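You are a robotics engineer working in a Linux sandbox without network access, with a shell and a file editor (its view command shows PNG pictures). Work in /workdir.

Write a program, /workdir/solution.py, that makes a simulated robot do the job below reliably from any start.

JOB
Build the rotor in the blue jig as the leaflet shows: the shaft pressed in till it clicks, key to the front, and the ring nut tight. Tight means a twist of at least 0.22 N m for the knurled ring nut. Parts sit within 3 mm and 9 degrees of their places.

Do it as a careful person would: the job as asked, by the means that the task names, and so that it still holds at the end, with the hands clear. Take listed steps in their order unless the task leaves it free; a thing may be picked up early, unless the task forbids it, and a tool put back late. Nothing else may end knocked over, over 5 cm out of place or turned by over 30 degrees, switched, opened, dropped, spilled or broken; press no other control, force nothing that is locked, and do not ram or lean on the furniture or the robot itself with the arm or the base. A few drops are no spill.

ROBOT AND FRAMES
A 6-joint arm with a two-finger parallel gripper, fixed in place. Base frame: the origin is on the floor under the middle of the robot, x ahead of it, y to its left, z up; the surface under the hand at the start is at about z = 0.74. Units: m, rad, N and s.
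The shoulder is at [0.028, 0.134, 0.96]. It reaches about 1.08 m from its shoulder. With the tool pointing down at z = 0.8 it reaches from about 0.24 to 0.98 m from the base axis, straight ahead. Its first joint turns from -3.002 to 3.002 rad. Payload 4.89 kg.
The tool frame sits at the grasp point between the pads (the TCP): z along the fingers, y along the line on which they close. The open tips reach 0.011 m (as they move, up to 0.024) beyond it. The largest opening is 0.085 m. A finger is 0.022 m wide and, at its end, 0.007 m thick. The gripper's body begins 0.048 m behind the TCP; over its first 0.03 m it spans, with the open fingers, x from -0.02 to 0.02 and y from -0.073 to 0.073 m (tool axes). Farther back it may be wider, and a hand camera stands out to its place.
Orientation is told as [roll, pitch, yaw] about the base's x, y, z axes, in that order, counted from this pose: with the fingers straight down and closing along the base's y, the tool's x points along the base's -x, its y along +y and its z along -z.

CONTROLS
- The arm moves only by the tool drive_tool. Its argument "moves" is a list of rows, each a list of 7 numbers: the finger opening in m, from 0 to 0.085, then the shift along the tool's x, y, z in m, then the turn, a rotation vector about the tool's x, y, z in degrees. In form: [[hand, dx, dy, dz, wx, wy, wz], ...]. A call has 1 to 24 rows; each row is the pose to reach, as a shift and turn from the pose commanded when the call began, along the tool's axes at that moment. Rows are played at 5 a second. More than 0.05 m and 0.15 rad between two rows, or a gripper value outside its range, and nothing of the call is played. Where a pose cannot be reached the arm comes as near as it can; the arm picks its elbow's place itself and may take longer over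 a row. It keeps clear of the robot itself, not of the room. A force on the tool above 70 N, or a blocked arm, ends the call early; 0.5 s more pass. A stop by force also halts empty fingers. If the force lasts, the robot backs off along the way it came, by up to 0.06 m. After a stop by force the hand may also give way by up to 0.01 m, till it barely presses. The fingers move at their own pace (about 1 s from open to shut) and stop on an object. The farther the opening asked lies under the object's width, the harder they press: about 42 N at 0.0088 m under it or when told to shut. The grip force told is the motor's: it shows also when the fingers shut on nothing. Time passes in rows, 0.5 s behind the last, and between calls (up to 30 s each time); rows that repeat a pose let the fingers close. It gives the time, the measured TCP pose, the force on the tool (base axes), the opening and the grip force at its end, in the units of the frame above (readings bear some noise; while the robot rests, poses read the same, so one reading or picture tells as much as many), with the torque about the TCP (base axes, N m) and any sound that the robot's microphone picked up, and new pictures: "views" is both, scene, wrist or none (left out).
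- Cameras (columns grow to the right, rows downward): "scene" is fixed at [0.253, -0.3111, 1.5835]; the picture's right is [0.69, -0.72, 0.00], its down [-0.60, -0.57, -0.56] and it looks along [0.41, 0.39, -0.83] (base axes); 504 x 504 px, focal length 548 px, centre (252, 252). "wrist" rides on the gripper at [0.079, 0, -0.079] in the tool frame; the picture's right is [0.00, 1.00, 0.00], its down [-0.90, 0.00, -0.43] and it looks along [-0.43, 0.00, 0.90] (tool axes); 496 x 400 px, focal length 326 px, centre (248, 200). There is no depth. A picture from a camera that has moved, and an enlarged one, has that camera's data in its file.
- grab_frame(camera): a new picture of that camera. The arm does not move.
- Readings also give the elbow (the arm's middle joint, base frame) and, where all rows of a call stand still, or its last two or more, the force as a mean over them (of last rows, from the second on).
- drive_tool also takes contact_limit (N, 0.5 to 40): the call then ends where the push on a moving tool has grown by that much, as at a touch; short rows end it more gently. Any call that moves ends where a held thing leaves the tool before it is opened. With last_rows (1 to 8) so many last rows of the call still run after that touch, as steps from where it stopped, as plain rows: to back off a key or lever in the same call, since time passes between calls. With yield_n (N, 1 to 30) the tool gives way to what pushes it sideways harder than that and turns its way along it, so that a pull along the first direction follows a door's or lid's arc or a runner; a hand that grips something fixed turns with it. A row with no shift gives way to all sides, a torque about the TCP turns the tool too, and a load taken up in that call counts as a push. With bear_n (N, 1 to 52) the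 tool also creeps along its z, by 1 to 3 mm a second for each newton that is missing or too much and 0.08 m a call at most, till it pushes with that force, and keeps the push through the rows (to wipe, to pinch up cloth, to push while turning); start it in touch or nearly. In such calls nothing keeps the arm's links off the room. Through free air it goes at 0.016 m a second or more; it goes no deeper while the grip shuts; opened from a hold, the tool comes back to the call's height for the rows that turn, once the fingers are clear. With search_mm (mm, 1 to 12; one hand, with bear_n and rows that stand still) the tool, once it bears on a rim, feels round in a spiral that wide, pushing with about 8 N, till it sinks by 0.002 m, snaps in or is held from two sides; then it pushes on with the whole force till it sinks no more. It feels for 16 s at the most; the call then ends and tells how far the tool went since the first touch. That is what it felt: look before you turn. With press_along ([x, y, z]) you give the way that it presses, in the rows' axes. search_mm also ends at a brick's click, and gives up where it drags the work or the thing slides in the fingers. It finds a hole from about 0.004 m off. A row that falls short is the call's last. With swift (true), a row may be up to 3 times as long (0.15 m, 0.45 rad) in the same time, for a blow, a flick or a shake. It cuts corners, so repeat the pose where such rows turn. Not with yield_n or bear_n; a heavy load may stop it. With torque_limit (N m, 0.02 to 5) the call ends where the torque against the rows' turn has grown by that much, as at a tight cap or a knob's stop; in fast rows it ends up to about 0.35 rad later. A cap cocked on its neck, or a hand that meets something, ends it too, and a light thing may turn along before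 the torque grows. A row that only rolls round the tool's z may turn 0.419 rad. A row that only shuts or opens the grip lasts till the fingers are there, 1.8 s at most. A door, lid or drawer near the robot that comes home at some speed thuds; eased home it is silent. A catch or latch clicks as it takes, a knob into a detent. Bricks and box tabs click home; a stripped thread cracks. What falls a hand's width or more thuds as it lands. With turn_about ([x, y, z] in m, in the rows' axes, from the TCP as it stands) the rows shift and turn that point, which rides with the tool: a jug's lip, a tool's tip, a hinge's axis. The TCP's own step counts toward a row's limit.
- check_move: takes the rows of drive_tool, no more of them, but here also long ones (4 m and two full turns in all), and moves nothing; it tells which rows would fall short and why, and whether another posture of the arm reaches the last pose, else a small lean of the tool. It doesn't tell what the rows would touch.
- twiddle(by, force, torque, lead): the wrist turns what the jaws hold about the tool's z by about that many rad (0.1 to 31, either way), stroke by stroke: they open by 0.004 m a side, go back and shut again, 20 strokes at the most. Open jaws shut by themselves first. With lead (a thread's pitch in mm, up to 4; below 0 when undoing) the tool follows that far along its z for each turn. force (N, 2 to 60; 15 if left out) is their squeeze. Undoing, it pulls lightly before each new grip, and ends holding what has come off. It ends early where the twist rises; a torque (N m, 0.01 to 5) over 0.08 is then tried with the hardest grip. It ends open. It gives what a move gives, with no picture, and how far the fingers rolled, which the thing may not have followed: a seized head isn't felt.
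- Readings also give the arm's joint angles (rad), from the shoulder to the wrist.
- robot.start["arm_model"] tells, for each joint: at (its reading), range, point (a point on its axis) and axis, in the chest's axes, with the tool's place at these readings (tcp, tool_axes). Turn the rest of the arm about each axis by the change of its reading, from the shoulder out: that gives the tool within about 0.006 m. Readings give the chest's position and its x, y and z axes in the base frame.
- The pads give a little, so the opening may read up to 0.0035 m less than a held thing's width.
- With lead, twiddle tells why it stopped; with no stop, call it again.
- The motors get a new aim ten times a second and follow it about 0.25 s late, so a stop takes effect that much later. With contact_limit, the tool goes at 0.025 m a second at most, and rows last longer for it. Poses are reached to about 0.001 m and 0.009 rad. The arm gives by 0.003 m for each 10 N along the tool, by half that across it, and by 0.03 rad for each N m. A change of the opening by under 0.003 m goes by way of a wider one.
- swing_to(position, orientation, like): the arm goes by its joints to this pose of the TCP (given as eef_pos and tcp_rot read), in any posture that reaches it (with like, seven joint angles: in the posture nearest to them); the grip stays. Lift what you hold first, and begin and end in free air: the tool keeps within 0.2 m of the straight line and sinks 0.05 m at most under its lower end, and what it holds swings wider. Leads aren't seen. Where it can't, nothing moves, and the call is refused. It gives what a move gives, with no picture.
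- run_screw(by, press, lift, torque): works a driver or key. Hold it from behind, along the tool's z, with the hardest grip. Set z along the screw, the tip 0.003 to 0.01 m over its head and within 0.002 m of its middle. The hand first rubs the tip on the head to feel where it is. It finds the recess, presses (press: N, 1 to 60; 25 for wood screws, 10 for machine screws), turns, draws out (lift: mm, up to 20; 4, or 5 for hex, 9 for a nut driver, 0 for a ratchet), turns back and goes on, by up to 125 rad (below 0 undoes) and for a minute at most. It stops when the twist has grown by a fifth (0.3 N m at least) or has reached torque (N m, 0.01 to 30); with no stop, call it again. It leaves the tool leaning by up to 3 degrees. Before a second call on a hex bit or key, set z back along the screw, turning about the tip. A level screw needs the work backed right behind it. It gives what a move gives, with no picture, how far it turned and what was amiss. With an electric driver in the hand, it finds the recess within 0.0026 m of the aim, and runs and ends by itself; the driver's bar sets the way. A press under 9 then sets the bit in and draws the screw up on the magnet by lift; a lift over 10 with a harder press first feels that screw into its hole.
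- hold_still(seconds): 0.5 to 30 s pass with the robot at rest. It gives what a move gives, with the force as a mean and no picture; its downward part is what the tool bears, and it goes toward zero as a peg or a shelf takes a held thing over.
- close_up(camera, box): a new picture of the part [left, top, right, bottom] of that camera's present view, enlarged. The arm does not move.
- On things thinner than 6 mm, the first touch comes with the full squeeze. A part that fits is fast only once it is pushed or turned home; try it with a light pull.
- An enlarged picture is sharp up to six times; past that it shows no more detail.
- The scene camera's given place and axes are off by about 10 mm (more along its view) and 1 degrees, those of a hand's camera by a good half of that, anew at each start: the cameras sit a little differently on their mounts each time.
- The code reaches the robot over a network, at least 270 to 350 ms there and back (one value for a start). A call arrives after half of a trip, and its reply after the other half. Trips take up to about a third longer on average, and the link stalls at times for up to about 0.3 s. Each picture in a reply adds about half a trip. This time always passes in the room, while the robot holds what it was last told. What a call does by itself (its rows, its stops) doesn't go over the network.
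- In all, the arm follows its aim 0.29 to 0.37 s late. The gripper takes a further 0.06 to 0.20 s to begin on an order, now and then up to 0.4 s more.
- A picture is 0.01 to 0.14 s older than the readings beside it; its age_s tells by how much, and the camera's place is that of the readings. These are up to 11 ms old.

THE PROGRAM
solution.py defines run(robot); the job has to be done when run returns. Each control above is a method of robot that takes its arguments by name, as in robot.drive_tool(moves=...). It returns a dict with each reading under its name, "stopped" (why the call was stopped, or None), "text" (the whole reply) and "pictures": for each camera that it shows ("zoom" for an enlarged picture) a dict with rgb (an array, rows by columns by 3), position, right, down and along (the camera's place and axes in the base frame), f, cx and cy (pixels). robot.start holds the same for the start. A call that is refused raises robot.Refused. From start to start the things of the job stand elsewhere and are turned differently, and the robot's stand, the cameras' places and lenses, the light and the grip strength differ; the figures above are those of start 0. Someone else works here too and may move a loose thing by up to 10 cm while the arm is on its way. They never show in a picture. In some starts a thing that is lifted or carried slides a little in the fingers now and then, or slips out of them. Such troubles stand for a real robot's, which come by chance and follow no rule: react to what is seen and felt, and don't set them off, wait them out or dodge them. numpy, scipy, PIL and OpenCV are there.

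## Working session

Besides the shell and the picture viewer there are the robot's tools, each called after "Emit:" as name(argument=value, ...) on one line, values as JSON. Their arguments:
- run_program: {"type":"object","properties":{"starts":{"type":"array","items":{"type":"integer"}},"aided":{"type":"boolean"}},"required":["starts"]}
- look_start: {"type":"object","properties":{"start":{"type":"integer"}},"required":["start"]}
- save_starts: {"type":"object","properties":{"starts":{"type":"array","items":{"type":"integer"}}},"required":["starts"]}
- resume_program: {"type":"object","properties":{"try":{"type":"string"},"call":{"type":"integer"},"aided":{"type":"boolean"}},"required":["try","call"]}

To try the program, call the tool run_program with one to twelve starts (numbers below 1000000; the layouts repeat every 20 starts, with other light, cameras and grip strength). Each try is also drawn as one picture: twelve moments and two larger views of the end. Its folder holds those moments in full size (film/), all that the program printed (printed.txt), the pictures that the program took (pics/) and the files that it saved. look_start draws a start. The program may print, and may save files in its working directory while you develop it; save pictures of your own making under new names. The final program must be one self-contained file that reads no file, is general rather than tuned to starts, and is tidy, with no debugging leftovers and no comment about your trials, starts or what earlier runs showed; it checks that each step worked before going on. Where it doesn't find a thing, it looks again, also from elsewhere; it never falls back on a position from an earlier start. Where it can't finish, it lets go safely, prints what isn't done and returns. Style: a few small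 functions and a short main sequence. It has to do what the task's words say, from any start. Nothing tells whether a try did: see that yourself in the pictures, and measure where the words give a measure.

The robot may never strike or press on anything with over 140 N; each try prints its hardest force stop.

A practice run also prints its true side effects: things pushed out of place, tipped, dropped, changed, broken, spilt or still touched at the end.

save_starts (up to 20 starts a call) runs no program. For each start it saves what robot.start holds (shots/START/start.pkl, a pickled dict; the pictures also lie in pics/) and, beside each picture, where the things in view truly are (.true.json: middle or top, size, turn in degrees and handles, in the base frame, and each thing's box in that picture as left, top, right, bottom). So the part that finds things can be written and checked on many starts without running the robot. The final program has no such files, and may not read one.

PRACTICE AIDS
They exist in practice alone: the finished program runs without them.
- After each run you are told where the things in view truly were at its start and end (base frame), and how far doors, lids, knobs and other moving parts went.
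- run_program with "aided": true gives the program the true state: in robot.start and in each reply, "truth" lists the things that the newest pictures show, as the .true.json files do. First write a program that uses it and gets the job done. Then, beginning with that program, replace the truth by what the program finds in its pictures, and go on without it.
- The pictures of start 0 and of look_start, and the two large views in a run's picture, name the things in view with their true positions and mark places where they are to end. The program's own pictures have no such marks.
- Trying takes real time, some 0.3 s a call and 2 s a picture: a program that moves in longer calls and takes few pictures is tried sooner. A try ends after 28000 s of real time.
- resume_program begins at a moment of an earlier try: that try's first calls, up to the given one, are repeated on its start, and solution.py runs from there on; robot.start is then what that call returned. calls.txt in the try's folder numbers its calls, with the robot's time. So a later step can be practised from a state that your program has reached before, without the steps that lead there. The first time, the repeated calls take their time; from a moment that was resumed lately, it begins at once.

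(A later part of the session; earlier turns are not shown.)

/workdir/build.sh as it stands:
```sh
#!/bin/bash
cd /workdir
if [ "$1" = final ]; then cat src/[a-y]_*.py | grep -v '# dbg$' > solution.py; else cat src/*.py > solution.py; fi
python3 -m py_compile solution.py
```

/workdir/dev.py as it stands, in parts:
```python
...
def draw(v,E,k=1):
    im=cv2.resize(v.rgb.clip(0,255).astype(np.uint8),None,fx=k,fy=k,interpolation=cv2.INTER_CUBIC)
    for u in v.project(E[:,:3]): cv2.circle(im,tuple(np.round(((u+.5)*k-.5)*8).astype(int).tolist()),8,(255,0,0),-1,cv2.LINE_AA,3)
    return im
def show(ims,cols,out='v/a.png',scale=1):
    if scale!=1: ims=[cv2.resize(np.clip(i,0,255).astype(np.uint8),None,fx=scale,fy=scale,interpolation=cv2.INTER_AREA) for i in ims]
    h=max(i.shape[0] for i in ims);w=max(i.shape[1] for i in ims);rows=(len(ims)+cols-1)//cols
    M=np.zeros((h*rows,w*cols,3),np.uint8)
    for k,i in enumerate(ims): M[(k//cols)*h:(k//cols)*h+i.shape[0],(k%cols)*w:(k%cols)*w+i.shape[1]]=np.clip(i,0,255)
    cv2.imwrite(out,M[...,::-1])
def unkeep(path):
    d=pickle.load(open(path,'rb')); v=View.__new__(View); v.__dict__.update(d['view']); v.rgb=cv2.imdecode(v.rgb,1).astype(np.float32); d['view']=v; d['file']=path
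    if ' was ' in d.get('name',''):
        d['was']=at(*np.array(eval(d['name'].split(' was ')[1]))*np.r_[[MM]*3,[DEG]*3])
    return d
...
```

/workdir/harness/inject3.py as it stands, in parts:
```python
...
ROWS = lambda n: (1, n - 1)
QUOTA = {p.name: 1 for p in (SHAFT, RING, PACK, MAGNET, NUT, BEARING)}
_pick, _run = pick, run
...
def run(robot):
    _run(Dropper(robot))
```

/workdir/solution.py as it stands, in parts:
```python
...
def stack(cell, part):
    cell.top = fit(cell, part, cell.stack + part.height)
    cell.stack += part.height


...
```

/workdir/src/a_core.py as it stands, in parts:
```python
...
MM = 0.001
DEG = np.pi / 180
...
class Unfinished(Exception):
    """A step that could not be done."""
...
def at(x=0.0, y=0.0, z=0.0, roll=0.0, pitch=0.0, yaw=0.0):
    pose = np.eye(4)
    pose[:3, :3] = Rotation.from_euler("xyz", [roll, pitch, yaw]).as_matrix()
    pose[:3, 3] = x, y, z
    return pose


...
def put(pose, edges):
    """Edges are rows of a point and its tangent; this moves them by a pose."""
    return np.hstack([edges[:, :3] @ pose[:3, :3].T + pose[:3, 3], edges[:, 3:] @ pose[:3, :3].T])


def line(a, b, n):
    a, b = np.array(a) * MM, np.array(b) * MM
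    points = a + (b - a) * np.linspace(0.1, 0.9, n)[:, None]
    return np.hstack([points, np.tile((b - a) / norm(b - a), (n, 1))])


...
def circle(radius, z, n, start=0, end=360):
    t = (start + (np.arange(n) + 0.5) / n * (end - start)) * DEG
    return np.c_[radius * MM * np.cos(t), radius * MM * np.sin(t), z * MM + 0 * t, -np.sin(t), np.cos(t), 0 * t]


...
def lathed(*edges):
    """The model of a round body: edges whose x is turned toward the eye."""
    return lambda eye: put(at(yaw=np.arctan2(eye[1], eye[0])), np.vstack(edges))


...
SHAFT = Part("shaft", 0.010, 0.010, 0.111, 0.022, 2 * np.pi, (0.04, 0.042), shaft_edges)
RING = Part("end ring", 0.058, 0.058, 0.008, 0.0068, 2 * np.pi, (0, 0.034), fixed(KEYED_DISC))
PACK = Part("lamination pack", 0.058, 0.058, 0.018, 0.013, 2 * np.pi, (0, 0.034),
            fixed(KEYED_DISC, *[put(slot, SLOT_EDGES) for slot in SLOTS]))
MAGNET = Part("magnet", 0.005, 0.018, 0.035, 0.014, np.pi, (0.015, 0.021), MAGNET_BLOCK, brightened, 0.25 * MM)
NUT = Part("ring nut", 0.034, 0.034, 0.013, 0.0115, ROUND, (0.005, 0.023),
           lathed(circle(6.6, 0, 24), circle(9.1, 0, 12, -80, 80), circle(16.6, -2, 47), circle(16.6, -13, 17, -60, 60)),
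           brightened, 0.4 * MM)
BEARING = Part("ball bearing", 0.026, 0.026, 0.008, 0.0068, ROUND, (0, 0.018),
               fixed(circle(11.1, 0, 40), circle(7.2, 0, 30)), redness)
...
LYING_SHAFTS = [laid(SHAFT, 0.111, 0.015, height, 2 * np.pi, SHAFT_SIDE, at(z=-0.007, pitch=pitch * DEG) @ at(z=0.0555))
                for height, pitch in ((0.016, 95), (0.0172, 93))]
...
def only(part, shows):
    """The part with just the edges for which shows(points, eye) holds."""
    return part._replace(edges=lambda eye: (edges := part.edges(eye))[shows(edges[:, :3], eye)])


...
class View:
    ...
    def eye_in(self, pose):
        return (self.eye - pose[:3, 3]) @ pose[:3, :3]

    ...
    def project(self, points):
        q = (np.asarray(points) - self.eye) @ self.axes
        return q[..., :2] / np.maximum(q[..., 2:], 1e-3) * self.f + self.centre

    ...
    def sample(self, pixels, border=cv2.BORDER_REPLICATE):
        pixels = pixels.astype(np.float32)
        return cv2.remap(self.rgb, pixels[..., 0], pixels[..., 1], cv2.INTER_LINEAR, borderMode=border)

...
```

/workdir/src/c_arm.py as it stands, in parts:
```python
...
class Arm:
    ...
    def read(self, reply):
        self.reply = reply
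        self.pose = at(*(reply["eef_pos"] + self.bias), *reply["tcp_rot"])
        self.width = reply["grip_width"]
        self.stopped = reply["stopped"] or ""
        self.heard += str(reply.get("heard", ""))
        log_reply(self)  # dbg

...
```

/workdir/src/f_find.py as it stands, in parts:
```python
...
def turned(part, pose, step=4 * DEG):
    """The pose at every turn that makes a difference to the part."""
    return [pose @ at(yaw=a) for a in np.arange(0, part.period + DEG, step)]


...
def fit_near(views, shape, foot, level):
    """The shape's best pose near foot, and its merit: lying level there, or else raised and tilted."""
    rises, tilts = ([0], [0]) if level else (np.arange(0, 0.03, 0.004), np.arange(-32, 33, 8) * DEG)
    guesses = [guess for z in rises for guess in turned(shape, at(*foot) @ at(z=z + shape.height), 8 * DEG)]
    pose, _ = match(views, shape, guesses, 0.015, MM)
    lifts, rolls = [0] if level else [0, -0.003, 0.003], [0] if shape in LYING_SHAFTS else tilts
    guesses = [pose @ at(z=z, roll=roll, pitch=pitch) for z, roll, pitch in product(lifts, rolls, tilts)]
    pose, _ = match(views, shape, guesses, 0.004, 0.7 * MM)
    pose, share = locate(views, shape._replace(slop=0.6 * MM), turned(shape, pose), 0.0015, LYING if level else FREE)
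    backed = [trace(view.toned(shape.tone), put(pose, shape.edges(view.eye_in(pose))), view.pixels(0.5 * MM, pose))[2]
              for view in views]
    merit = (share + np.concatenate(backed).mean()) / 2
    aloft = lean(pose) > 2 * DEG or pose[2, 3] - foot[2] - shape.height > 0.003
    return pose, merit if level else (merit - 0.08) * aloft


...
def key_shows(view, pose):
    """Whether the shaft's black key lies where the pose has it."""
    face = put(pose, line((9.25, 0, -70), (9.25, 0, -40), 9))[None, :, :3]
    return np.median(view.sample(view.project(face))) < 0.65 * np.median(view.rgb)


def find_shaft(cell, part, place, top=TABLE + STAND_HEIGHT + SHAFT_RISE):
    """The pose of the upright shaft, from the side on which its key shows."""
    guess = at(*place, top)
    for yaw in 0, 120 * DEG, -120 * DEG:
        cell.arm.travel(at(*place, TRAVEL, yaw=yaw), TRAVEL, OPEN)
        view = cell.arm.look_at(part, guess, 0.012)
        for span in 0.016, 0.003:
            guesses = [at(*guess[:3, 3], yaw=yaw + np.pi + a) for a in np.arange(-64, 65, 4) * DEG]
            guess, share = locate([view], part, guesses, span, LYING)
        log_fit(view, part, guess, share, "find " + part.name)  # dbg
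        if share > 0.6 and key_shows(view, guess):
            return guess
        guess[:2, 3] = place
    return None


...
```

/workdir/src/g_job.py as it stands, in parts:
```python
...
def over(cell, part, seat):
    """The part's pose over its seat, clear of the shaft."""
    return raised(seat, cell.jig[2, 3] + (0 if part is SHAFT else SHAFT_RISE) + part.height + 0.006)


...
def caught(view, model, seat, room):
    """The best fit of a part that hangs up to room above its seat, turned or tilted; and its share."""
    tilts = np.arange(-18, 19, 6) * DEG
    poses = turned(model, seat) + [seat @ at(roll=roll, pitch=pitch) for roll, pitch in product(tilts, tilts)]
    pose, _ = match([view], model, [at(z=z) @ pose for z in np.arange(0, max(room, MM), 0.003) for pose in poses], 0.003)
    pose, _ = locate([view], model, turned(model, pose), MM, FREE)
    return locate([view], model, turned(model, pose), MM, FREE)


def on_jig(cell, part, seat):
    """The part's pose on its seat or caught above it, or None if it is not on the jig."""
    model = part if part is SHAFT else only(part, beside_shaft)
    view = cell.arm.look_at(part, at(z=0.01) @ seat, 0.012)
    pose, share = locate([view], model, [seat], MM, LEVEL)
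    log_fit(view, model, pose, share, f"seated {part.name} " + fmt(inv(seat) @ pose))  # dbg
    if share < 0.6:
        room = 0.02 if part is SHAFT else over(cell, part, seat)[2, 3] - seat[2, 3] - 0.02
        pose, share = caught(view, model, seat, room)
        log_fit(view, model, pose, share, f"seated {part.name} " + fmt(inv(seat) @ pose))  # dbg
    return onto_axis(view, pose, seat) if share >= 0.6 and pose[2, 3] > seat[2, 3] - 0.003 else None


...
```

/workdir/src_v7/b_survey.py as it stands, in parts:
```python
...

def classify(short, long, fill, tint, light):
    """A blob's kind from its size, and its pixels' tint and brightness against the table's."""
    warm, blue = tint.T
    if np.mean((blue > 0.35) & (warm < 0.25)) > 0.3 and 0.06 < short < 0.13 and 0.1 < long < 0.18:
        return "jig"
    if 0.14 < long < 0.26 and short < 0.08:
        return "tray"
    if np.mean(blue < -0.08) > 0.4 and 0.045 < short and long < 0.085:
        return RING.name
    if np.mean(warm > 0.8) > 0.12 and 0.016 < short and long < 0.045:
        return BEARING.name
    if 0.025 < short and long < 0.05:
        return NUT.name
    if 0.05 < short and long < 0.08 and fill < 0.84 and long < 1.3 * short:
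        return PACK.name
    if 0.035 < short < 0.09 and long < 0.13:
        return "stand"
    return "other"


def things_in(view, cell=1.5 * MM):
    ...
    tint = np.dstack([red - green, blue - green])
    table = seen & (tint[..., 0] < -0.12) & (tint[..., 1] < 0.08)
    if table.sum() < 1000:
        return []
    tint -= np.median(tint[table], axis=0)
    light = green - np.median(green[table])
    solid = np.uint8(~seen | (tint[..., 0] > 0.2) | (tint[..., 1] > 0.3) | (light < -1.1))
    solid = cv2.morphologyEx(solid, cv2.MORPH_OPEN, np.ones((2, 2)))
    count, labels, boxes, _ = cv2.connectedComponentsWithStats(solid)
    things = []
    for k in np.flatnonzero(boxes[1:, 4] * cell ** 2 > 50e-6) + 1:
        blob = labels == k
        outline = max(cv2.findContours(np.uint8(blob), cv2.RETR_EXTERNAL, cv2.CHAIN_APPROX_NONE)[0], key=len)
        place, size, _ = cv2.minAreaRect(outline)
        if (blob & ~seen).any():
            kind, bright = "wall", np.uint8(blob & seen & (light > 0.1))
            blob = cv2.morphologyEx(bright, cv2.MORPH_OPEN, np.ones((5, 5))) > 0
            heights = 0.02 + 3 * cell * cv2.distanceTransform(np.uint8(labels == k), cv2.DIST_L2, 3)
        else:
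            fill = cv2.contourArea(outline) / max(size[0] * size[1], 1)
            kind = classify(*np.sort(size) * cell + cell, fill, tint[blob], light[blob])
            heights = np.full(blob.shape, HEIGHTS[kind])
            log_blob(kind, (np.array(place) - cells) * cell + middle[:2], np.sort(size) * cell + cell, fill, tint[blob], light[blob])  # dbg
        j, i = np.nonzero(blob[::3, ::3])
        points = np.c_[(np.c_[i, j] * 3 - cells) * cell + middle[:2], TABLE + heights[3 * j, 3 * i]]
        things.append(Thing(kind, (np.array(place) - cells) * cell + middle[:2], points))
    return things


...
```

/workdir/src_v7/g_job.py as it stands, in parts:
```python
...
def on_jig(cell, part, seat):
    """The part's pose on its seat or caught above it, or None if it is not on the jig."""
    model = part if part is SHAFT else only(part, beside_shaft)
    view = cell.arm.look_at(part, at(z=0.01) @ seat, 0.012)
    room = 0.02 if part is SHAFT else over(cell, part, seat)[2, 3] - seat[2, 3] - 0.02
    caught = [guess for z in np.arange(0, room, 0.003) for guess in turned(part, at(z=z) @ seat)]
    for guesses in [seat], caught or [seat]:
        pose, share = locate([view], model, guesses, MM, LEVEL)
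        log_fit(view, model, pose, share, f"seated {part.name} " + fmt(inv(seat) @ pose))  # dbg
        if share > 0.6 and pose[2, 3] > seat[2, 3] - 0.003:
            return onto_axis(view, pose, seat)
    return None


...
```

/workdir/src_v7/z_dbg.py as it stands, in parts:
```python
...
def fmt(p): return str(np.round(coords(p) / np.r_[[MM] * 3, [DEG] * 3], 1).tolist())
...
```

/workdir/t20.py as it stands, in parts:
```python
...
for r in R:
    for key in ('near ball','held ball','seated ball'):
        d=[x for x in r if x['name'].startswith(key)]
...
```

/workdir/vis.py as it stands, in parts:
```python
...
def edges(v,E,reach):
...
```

```bash
cd /workdir; awk '/^fit056/,/^fit071/' runs/028_start1/log.txt | cut -c1-240 | grep -v "^things" | head -70; python3 - <<'E'
exec(open('dev.py').read())
ims=[]
for f in ['028_start1/fit063','028_start1/fit064','028_start1/side064','028_start1/fit066','028_start4/fit019','028_start4/side019']:
    d=unkeep(f'runs/{f}.pkl'); ims.append(draw(d['view'],d['edges']))
show(ims,3)
E
```

```text
fit056 near magnet: [740.4, -251.8, 779.0, 0.0, 0.0, 90.3] share 0.97 TRUE [728.0, -261.0, 773.0] top 791 yaw -104.0 tilt 0
   t=652.5 [739.4, -253.0, 814.2, 0.0, -0.4, -90.0] F[-1.0, 0.1, 0.5] M[-0.01, 0.03, 0.02] w=29.9 g=0.1 stopped in row 3: the force on the tool changed by as much as was asked; the commanded pos 
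   t=657.4 [695.2, -75.7, 916.1, 0.4, -0.3, 0.0] F[0.1, -0.1, 0.9] M[0.02, 0.04, 0.01] w=29.9 g=0.1  
fit057 slot ridge 0.6 rim [-0.2, -0.0, 0.0, 0.0, -0.0, -0.1]: [695.0, -74.0, 827.9, 0.0, -0.0, -44.9] share 1.00
   t=659.9 [694.0, -74.7, 1076.8, 0.4, -0.4, -0.0] F[0.0, 0.4, 0.0] M[0.03, -0.03, -0.02] w=29.9 g=0.1  
   t=663.7 [729.4, -338.8, 1075.0, 0.0, 22.2, 0.1] F[0.5, 0.7, 0.0] M[0.0, -0.03, 0.0] w=84.8 g=0.1  {'out of reach, approached as far as the arm can': 'row 9 (row 9: joint 3 at its end (1 is at the shoulder); short by 0.031 m and 0.052 rad
   t=666.1 [673.4, -370.5, 1077.0, 0.1, 15.3, 0.0] F[0.4, 0.5, 0.1] M[-0.01, 0.02, -0.01] w=84.8 g=0.1  
   t=669.9 [733.0, -86.1, 1075.1, -0.3, 24.8, 0.1] F[-0.1, 0.4, -0.2] M[-0.03, -0.01, 0.02] w=84.8 g=0.0  
   t=673.8 [733.8, 188.7, 1074.9, 0.0, 25.1, -0.3] F[0.1, 0.9, -0.2] M[0.0, 0.02, -0.02] w=84.8 g=0.0  
   t=679.1 [743.6, -272.5, 915.0, 0.1, 0.2, -0.0] F[0.2, 0.4, -0.2] M[0.01, -0.01, 0.01] w=84.8 g=0.0  
tray stripes 2 min 46 med 185
fit058 find magnet: [740.1, -206.9, 779.0, 0.0, -0.0, 90.6] share 1.00 TRUE [740.0, -208.0, 761.0] top 779 yaw -90.0 tilt 0
grip [740.1, -206.9, 789.2, 0.0, 0.0, -89.8] clearance 0.000
   t=685.5 [739.8, -207.4, 816.9, 0.2, -0.2, -89.5] F[0.7, -0.4, -0.3] M[-0.02, 0.04, 0.02] w=30.4 g=0.1  
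fit059 near magnet: [740.3, -207.0, 779.0, -0.0, 0.0, 90.1] share 1.00 TRUE [740.0, -208.0, 761.0] top 779 yaw -90.0 tilt 0
   t=688.4 [740.2, -207.5, 788.1, 0.1, -0.1, -90.0] F[0.0, -0.3, 1.8] M[0.0, 0.02, -0.02] w=30.4 g=0.0  
   t=690.3 [740.3, -207.4, 788.2, 0.1, -0.1, -90.0] F[0.3, 0.2, -0.2] M[-0.01, -0.01, 0.02] w=18.0 g=33.1  
   t=694.2 [695.2, -74.7, 919.8, 0.4, -0.1, -44.9] F[-1.1, 0.0, 0.4] M[0.03, -0.02, 0.02] w=18.0 g=32.8  
fit060 held magnet [-0.4, 0.1, -9.2, 0.1, -0.2, -179.9] was [-0.4, 0.0, -9.2, 0.1, -0.1, -179.9]: [694.9, -74.2, 910.9, -0.3, -0.0, 135.2] share 1.00 TRUE [695.0, -75.0, 893.0] top 911 yaw -45.0 tilt 1
   t=696.4 [694.5, -73.9, 876.8, 0.0, -0.4, -44.9] F[0.9, 0.6, 0.0] M[0.0, 0.0, 0.01] w=18.0 g=32.7  
   t=697.7 [694.9, -74.8, 875.7, 0.0, -0.4, -44.9] F[0.1, 0.3, -0.5] M[0.02, 0.0, 0.02] w=18.0 g=33.4  
   t=699.1 [696.0, -74.2, 875.6, 0.0, -0.4, -44.9] F[0.3, 0.5, -0.1] M[-0.03, 0.03, 0.01] w=18.0 g=32.3  
   t=700.4 [695.0, -74.8, 875.5, 0.0, -0.4, -44.9] F[0.8, -1.0, 0.2] M[0.0, -0.01, -0.04] w=18.0 g=32.8  
   t=701.7 [695.0, -74.8, 875.5, 0.0, -0.4, -44.9] F[-0.3, 0.5, -0.6] M[0.02, -0.01, 0.01] w=18.0 g=33.0  
at mouth [ 0.24  0.42  0.63 -0.28]
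   t=704.3 [695.3, -74.8, 853.7, 0.0, -0.4, -44.9] F[-0.5, 0.4, -0.9] M[-0.01, 0.0, 0.01] w=18.0 g=33.0  
short by -2.4 [-0.06  0.42 22.43 -0.28]
   t=706.0 [695.2, -74.8, 853.7, 0.0, -0.4, -44.9] F[-0.8, 0.4, 0.6] M[-0.03, 0.05, 0.0] w=30.0 g=0.0  
   t=709.4 [695.8, -74.4, 914.4, 0.1, 0.0, 0.1] F[0.0, 0.2, 0.2] M[-0.01, -0.02, 0.01] w=30.0 g=0.1  
fit061 slot ridge 1.5 rim [-0.1, -0.1, 0.0, 0.0, -0.0, -0.2]: [695.0, -74.1, 827.9, 0.0, -0.0, -45.1] share 0.62
   t=714.0 [694.0, -74.4, 888.0, 0.0, 0.0, -45.0] F[-0.1, -0.4, 0.1] M[-0.02, 0.0, 0.04] w=0.2 g=26.2  
   t=717.7 [695.8, -74.1, 852.0, 0.0, 0.0, -45.0] F[0.5, -0.2, 1.8] M[0.03, -0.02, 0.01] w=0.2 g=23.3  
   t=719.1 [695.8, -73.4, 913.9, 0.0, 0.0, -45.0] F[-0.3, 0.0, 0.3] M[0.0, -0.04, -0.03] w=0.2 g=26.8  
   t=722.5 [695.6, -74.6, 915.8, 0.1, -0.0, 0.3] F[-0.6, -0.1, 0.5] M[0.02, 0.03, 0.06] w=29.9 g=0.1  
fit062 slot ridge 7.1 rim [-0.0, 0.1, 0.0, 0.0, -0.0, 0.1]: [695.2, -74.1, 827.9, 0.0, -0.0, -44.8] share 1.00
   t=726.8 [741.2, -272.5, 915.7, 0.1, -0.0, 0.3] F[0.8, 0.7, -0.1] M[-0.02, -0.02, 0.01] w=84.5 g=0.0  
tray stripes 2 min 52 med 205
fit063 find magnet: [740.3, -251.9, 779.0, 0.0, -0.0, 90.6] share 0.97 TRUE [729.0, -261.0, 773.0] top 791 yaw -104.0 tilt 0
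   t=730.9 [740.3, -252.7, 914.4, -0.2, -0.2, -50.3] F[-0.3, 0.3, 0.6] M[-0.03, 0.0, 0.03] w=84.5 g=0.1  
   t=736.4 [740.9, -254.0, 914.3, 0.0, 0.0, 50.2] F[-0.3, 0.5, -0.5] M[-0.01, 0.03, 0.03] w=84.5 g=0.0  
fit064 inspect magnet level=True posture 2 of [0.56, 0.55, 0.74]: [741.3, -253.4, 775.0, 0.0, 0.0, 91.0] share 0.74 TRUE [740.0, -253.0, 761.0] top 779 yaw -90.0 tilt 0
fit065 inspect magnet level=False posture 2 of [0.56, 0.55, 0.74, 0.62, 0.55, 0.75]: [740.0, -251.8, 779.4, -0.4, 0.8, 90.3] share 0.75 TRUE [729.0, -261.0, 773.0] top 791 yaw -104.0 tilt 0
grip [740.3, -251.9, 789.2, 0.0, 0.0, -89.8] clearance 0.001
   t=749.4 [740.8, -251.7, 915.0, -0.2, -0.1, -29.9] F[0.7, -0.2, -0.5] M[-0.01, 0.0, -0.05] w=30.5 g=0.1  
   t=753.1 [740.4, -252.6, 815.0, -0.3, 0.0, -89.9] F[-0.3, 0.8, -0.3] M[0.02, 0.03, 0.03] w=30.5 g=0.1  
fit066 near magnet: [740.4, -252.0, 779.0, 0.0, 0.0, 90.4] share 0.97 TRUE [729.0, -261.0, 773.0] top 791 yaw -104.0 tilt 0
   t=755.3 [740.7, -252.2, 814.2, -0.3, -0.1, -89.9] F[-0.9, -0.6, 0.2] M[0.02, 0.02, 0.0] w=30.5 g=0.5 stopped in row 3: the force on the tool changed by as much as was asked; the commanded pos 
   t=760.1 [665.3, -44.8, 913.9, 0.1, -0.4, 0.0] F[-0.6, 0.1, 0.7] M[-0.01, 0.06, -0.05] w=30.5 g=0.1  
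fit067 slot ridge 0.8 rim [0.4, -0.2, 0.0, -0.0, 0.0, 0.1]: [665.3, -44.2, 827.9, -0.0, 0.0, 135.3] share 1.00
   t=762.6 [666.4, -43.5, 1077.2, 0.1, -0.5, 0.0] F[-0.2, 0.2, -0.1] M[0.02, 0.04, 0.04] w=30.5 g=0.0  
   t=766.4 [731.4, 186.7, 1076.5, 0.2, 25.3, 0.2] F[-0.4, 0.3, 0.0] M[0.01, -0.01, 0.01] w=85.1 g=0.1  
   t=770.2 [735.1, -88.1, 1077.1, -0.1, 25.1, 0.0] F[0.4, -0.3, -0.5] M[0.01, 0.03, 0.0] w=85.1 g=0.1  
   t=773.7 [730.8, -308.3, 1075.3, 0.0, 24.8, 0.0] F[-0.3, 0.0, -0.4] M[0.01, 0.0, -0.03] w=85.1 g=0.0  {'out of reach, approached as far as the arm can': 'row 8 (row 8: joint 3 at its end (1 is at the shoulder); short by 0.021 m and 0.0 ra
   t=776.0 [672.1, -368.4, 1075.0, -0.2, 15.2, -0.1] F[-0.2, 0.5, 0.0] M[0.0, -0.02, -0.01] w=85.1 g=0.1  
   t=780.1 [743.5, -273.8, 916.9, 0.0, -0.4, 0.0] F[-0.2, 0.7, -0.5] M[-0.01, -0.01, 0.0] w=85.1 g=0.1  
tray stripes 2 min 49 med 192
fit068 find magnet: [740.2, -252.1, 779.0, 0.0, -0.0, 90.3] share 0.93 TRUE [729.0, -261.0, 773.0] top 791 yaw -104.0 tilt 0
   t=784.1 [742.7, -251.9, 915.5, -0.1, 0.1, -50.2] F[1.1, 0.5, -0.6] M[0.01, -0.01, 0.01] w=85.1 g=0.0  
   t=789.7 [742.2, -251.4, 915.1, -0.1, 0.1, 49.9] F[-0.3, 0.0, 0.2] M[0.0, 0.03, 0.03] w=85.1 g=0.1  
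fit069 inspect magnet level=True posture 1 of [0.65, 0.72, 0.6]: [725.8, -232.1, 758.0, -0.0, 0.0, 89.8] share 0.72 TRUE [740.0, -253.0, 761.0] top 779 yaw -90.0 tilt 0
fit070 inspect magnet level=False posture 2 of [0.65, 0.72, 0.6, 0.7, 0.62, 0.78]: [740.0, -252.0, 779.5, -0.5, 0.9, 90.5] share 0.78 TRUE [729.0, -261.0, 773.0] top 791 yaw -104.0 tilt 0
grip [740.2, -252.1, 789.2, 0.0, 0.0, -90.1] clearance 0.001
   t=803.0 [740.8, -251.8, 914.9, -0.2, 0.1, -29.8] F[0.3, 0.4, -0.4] M[-0.01, 0.0, -0.02] w=30.6 g=0.0  
   t=806.7 [740.0, -251.9, 814.6, 0.1, 0.0, -89.9] F[0.9, -0.4, 0.3] M[0.0, 0.01, 0.03] w=30.6 g=0.0  
fit071 near magnet: [740.2, -251.7, 779.0, 0.0, 0.0, 90.4] share 0.95 TRUE [729.0, -261.0, 773.0] top 791 yaw -104.0 tilt 0
```

View /workdir/v/a.png

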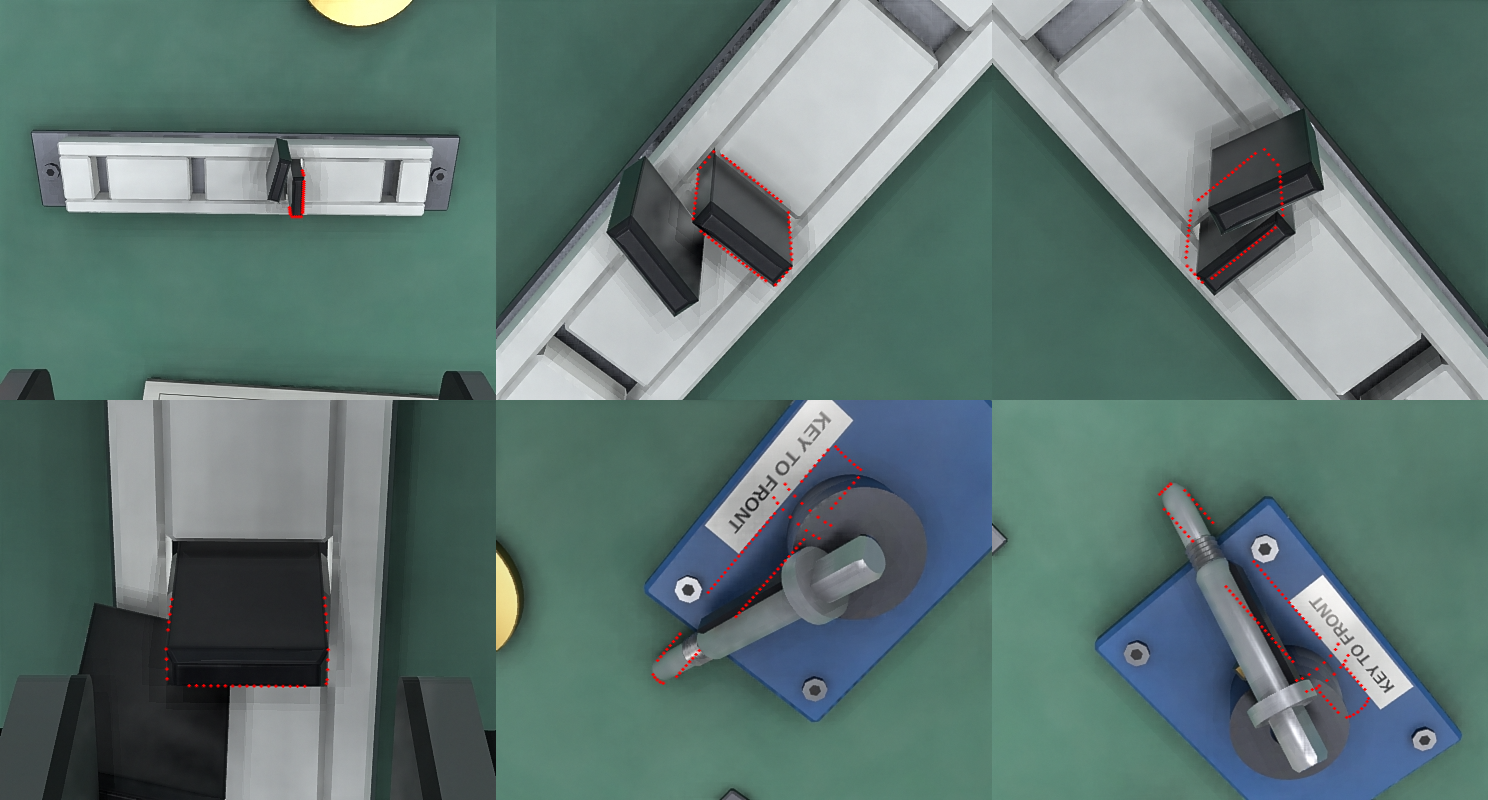

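```bash
cd /workdir; python3 - <<'E'
import re
p='src/f_find.py'; s=open(p).read()
s=s.replace('''    """Whether the shaft's black key lies where the pose has it."""
    face = put(pose, line((9.25, 0, -70), (9.25, 0, -40), 9))[None, :, :3]
    return np.median(view.sample(view.project(face))) < 0.65 * np.median(view.rgb)
''','''    """Whether the shaft's black key lies where the pose has it, and faces the camera enough to be measured."""
    x, y, _ = view.eye_in(pose)
    face = view.sample(view.project(put(pose, line((9.25, 0, -70), (9.25, 0, -40), 9))[None, :, :3]))
    return abs(np.arctan2(y, x)) < 53 * DEG and np.median(face) < 0.65 * np.median(view.rgb)
''')
s=s.replace("for yaw in 0, 120 * DEG, -120 * DEG:","for yaw in np.array([0, 65, 130, -65, -130]) * DEG:")
s=s.replace('''    guesses = [guess for z in rises for guess in turned(shape, at(*foot) @ at(z=z + shape.height), 8 * DEG)]
''','''    slopes = tilts[::2] if shape in LYING_SHAFTS else [0]
    guesses = [guess @ at(pitch=slope) for z, slope in product(rises, slopes)
               for guess in turned(shape, at(*foot) @ at(z=z + shape.height), 8 * DEG)]
''')
open(p,'w').write(s)
p='src/g_job.py'; s=open(p).read()
s=s.replace('''        room = 0.02 if part is SHAFT else over(cell, part, seat)[2, 3] - seat[2, 3] - 0.02
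''','''        room = max((over(cell, part, seat) - seat)[2, 3] - 0.02, 0.021)
''')
s=s.replace("np.arange(0, max(room, MM), 0.003)","np.arange(0, room, 0.003)")
open(p,'w').write(s)
E
cat > t91.py <<'E'
exec(open('dev.py').read())
ims=[]
for n in ['019','040']:
    a=unkeep(f'runs/028_start4/fit{n}.pkl'); b=unkeep(f'runs/028_start4/side{n}.pkl'); views=[a['view'],b['view']]
    for shape in LYING_SHAFTS:
        t=time.time(); pose,m=fit_near(views,shape,b['foot'],False); print(b['foot'],fmt(pose),m,time.time()-t)
    ims+=[draw(v,put(pose,shape.edges(v.eye_in(pose)))) for v in views]
for f in sorted(glob.glob('runs/028_start9/fit*.pkl')):
    d=unkeep(f)
    if d['name'].startswith('seated ball'):
        seat=at(.6306,-.0102,.7778+.079,yaw=np.pi)
        pose,sh=caught(d['view'],only(BEARING,beside_shaft),seat,0.021); print(d['line'][:200],'\n',fmt(pose),sh)
        ims.append(draw(d['view'],put(pose,BEARING.edges(d['view'].eye_in(pose)))))
show(ims,3)
E
python3 t91.py
```

```text
[ 0.668 -0.102  0.74 ] [668.9, -104.5, 778.5, -1.4, 26.9, -98.3] 0.7280808080808081 6.231645822525024
[ 0.668 -0.102  0.74 ] [669.2, -104.7, 778.4, -4.2, 29.0, -98.1] 0.7255555555555556 5.945879697799683
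[ 0.673 -0.102  0.74 ] [667.9, -104.6, 778.5, 4.9, 27.0, -99.0] 0.7280808080808081 6.162124872207642
[ 0.673 -0.102  0.74 ] [669.5, -105.1, 778.4, -7.9, 28.9, -98.0] 0.7306060606060606 6.2570390701293945
fit119 seated ball bearing [2.6, 0.9, 3.0, -0.0, 0.0, -0.0]: [628.0, -11.4, 859.8, 0.0, 0.0, -179.9] share 0.12 TRUE [630.0, -10.0, 867.0] top 875 yaw 39.0 tilt 14 
 [631.1, -11.1, 871.2, -8.4, -11.0, 179.9] 1.0
fit120 seated ball bearing [-4.2, -2.9, 4.5, 11.3, -6.9, -0.2]: [634.8, -7.6, 861.3, 11.3, -6.9, 180.0] share 0.37 TRUE [630.0, -10.0, 867.0] top 875 yaw 39.0 tilt 14 
 [631.1, -11.1, 871.2, -8.4, -11.0, 179.9] 1.0
```

View /workdir/v/a.png

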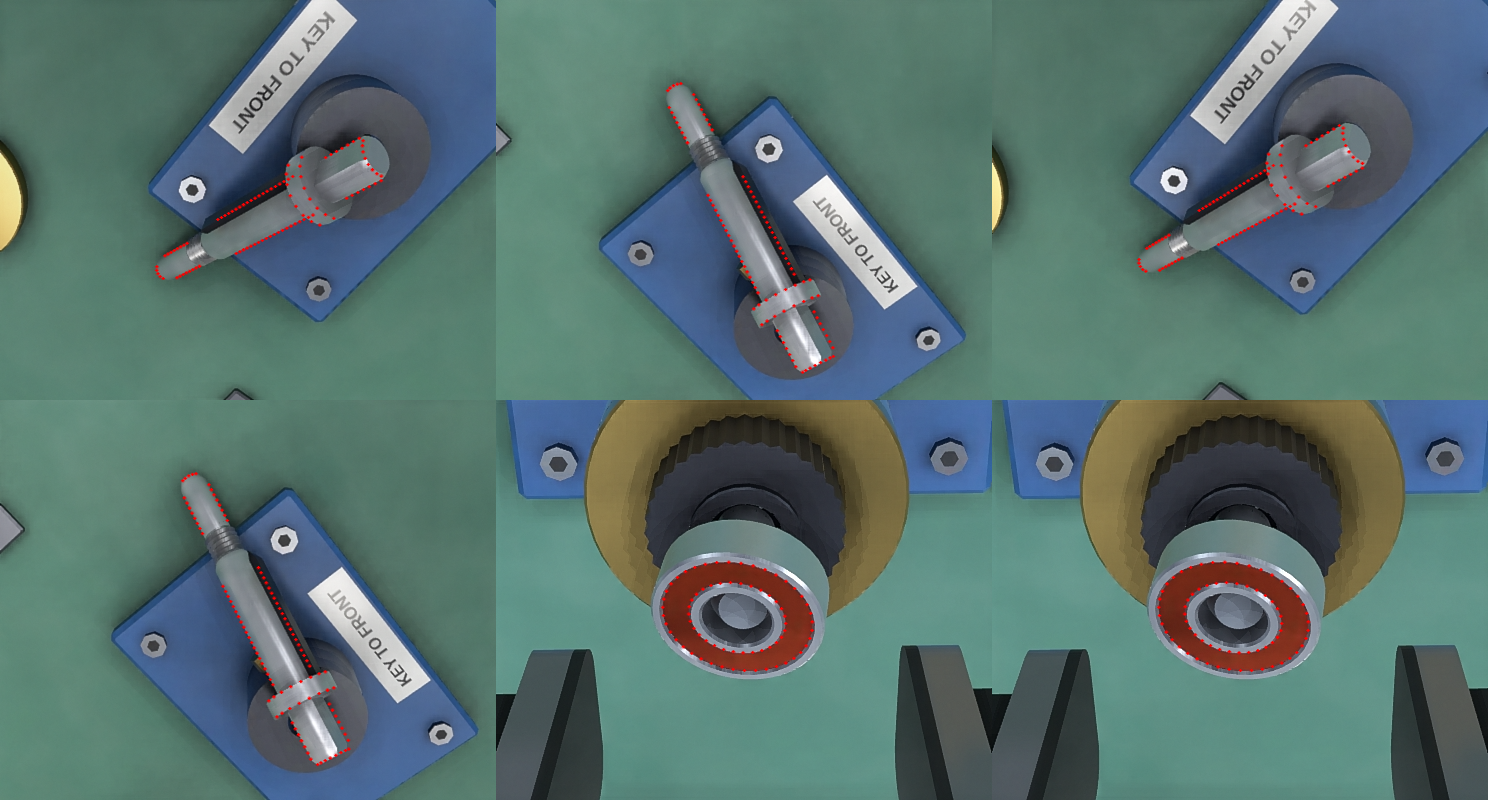

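```bash
cd /workdir; ls harness; tail -25 harness/inject2.py; python3 - <<'E'
p='src/b_survey.py'; s=open(p).read()
s=s.replace('''def classify(short, long, fill, tint, light):
    """A blob's kind from its size, and its pixels' tint and brightness against the table's."""''','''def classify(short, long, fill, tint):
    """A blob's kind from its size, and its pixels' tint against the table's."""''')
s=s.replace("classify(*np.sort(size) * cell + cell, fill, tint[blob], light[blob])\n","classify(*np.sort(size) * cell + cell, fill, tint[blob])\n")
s=s.replace("count, labels, boxes, _ = cv2.connectedComponentsWithStats(solid)","_, labels, boxes, _ = cv2.connectedComponentsWithStats(solid)")
open(p,'w').write(s)
E
./build.sh final; awk 'length>120{print FILENAME": "FNR": "length}' solution.py; python3 -m pyflakes solution.py 2>&1 | head; wc -l solution.py; grep -n "log\b\|log_\|fmt(\|DBG" solution.py
```

```text
collect.py
inject.py
inject2.py
inject3.py
nut.py
nut2.py
nut3.py
nut4.py
recover.py
            for r in rows[k:]:
                r[0] = self.width + 0.012
            reply = dict(self.robot.drive_tool(moves=rows))
            reply["stopped"] = "the held thing left the tool (INJECTED at row %d of %d)" % (k, len(moves))
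            return reply
        reply = self.robot.drive_tool(moves=moves, **kw)
        self.width = reply["grip_width"]
        return reply

ROWS = lambda n: (0, 4)
QUOTA = {MAGNET.name: 4}
_pick, _run = pick, run
def pick(cell, part, pose, seat):
    held = _pick(cell, part, pose, seat)
    if held is not None and QUOTA.get(part.name, 0) > 0:
        QUOTA[part.name] -= 1
        cell.arm.robot.armed = True
    return held
_stack = stack
def stack(cell, part):
    if cell.stack > 0.04:
        raise Unfinished("MAGNETS ALL IN")
    _stack(cell, part)
def run(robot):
    _run(Dropper(robot))
solution.py: 171: 121
python3.13: No module named pyflakes
1201 solution.py
279:    plan = cv2.GaussianBlur(np.log(view.toned(part.tone).plan(middle, cells, cell) + 20), (0, 0), 1.0)
392:    red, green, blue = np.log(plan + 8).transpose(2, 0, 1)
```

```bash
cd /workdir; python3 - <<'E'
p='src/a_core.py'; s=open(p).read()
s=s.replace('''           lathed(circle(6.6, 0, 24), circle(9.1, 0, 12, -80, 80), circle(16.6, -2, 47), circle(16.6, -13, 17, -60, 60)),
           brightened, 0.4 * MM)''','''           lathed(circle(6.6, 0, 24), circle(9.1, 0, 12, -80, 80), circle(16.6, -2, 47),
                  circle(16.6, -13, 17, -60, 60)), brightened, 0.4 * MM)''')
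open(p,'w').write(s)
h=open('harness/inject3.py').read()
h=h.replace("QUOTA = {p.name: 1 for p in (SHAFT, RING, PACK, MAGNET, NUT, BEARING)}","QUOTA = {SHAFT.name: 1}")
h=h.replace("def run(robot):",'def stack(cell, part):\n    raise Unfinished("SHAFT IS IN")\ndef run(robot):')
open('harness/inject4.py','w').write(h)
E
./build.sh; cat harness/inject4.py >> solution.py; tail -12 solution.py
```

```text
QUOTA = {SHAFT.name: 1}
_pick, _run = pick, run
def pick(cell, part, pose, seat):
    held = _pick(cell, part, pose, seat)
    if held is not None and QUOTA.get(part.name, 0) > 0:
        QUOTA[part.name] -= 1
        cell.arm.robot.armed = True
    return held
def stack(cell, part):
    raise Unfinished("SHAFT IS IN")
def run(robot):
    _run(Dropper(robot))
```

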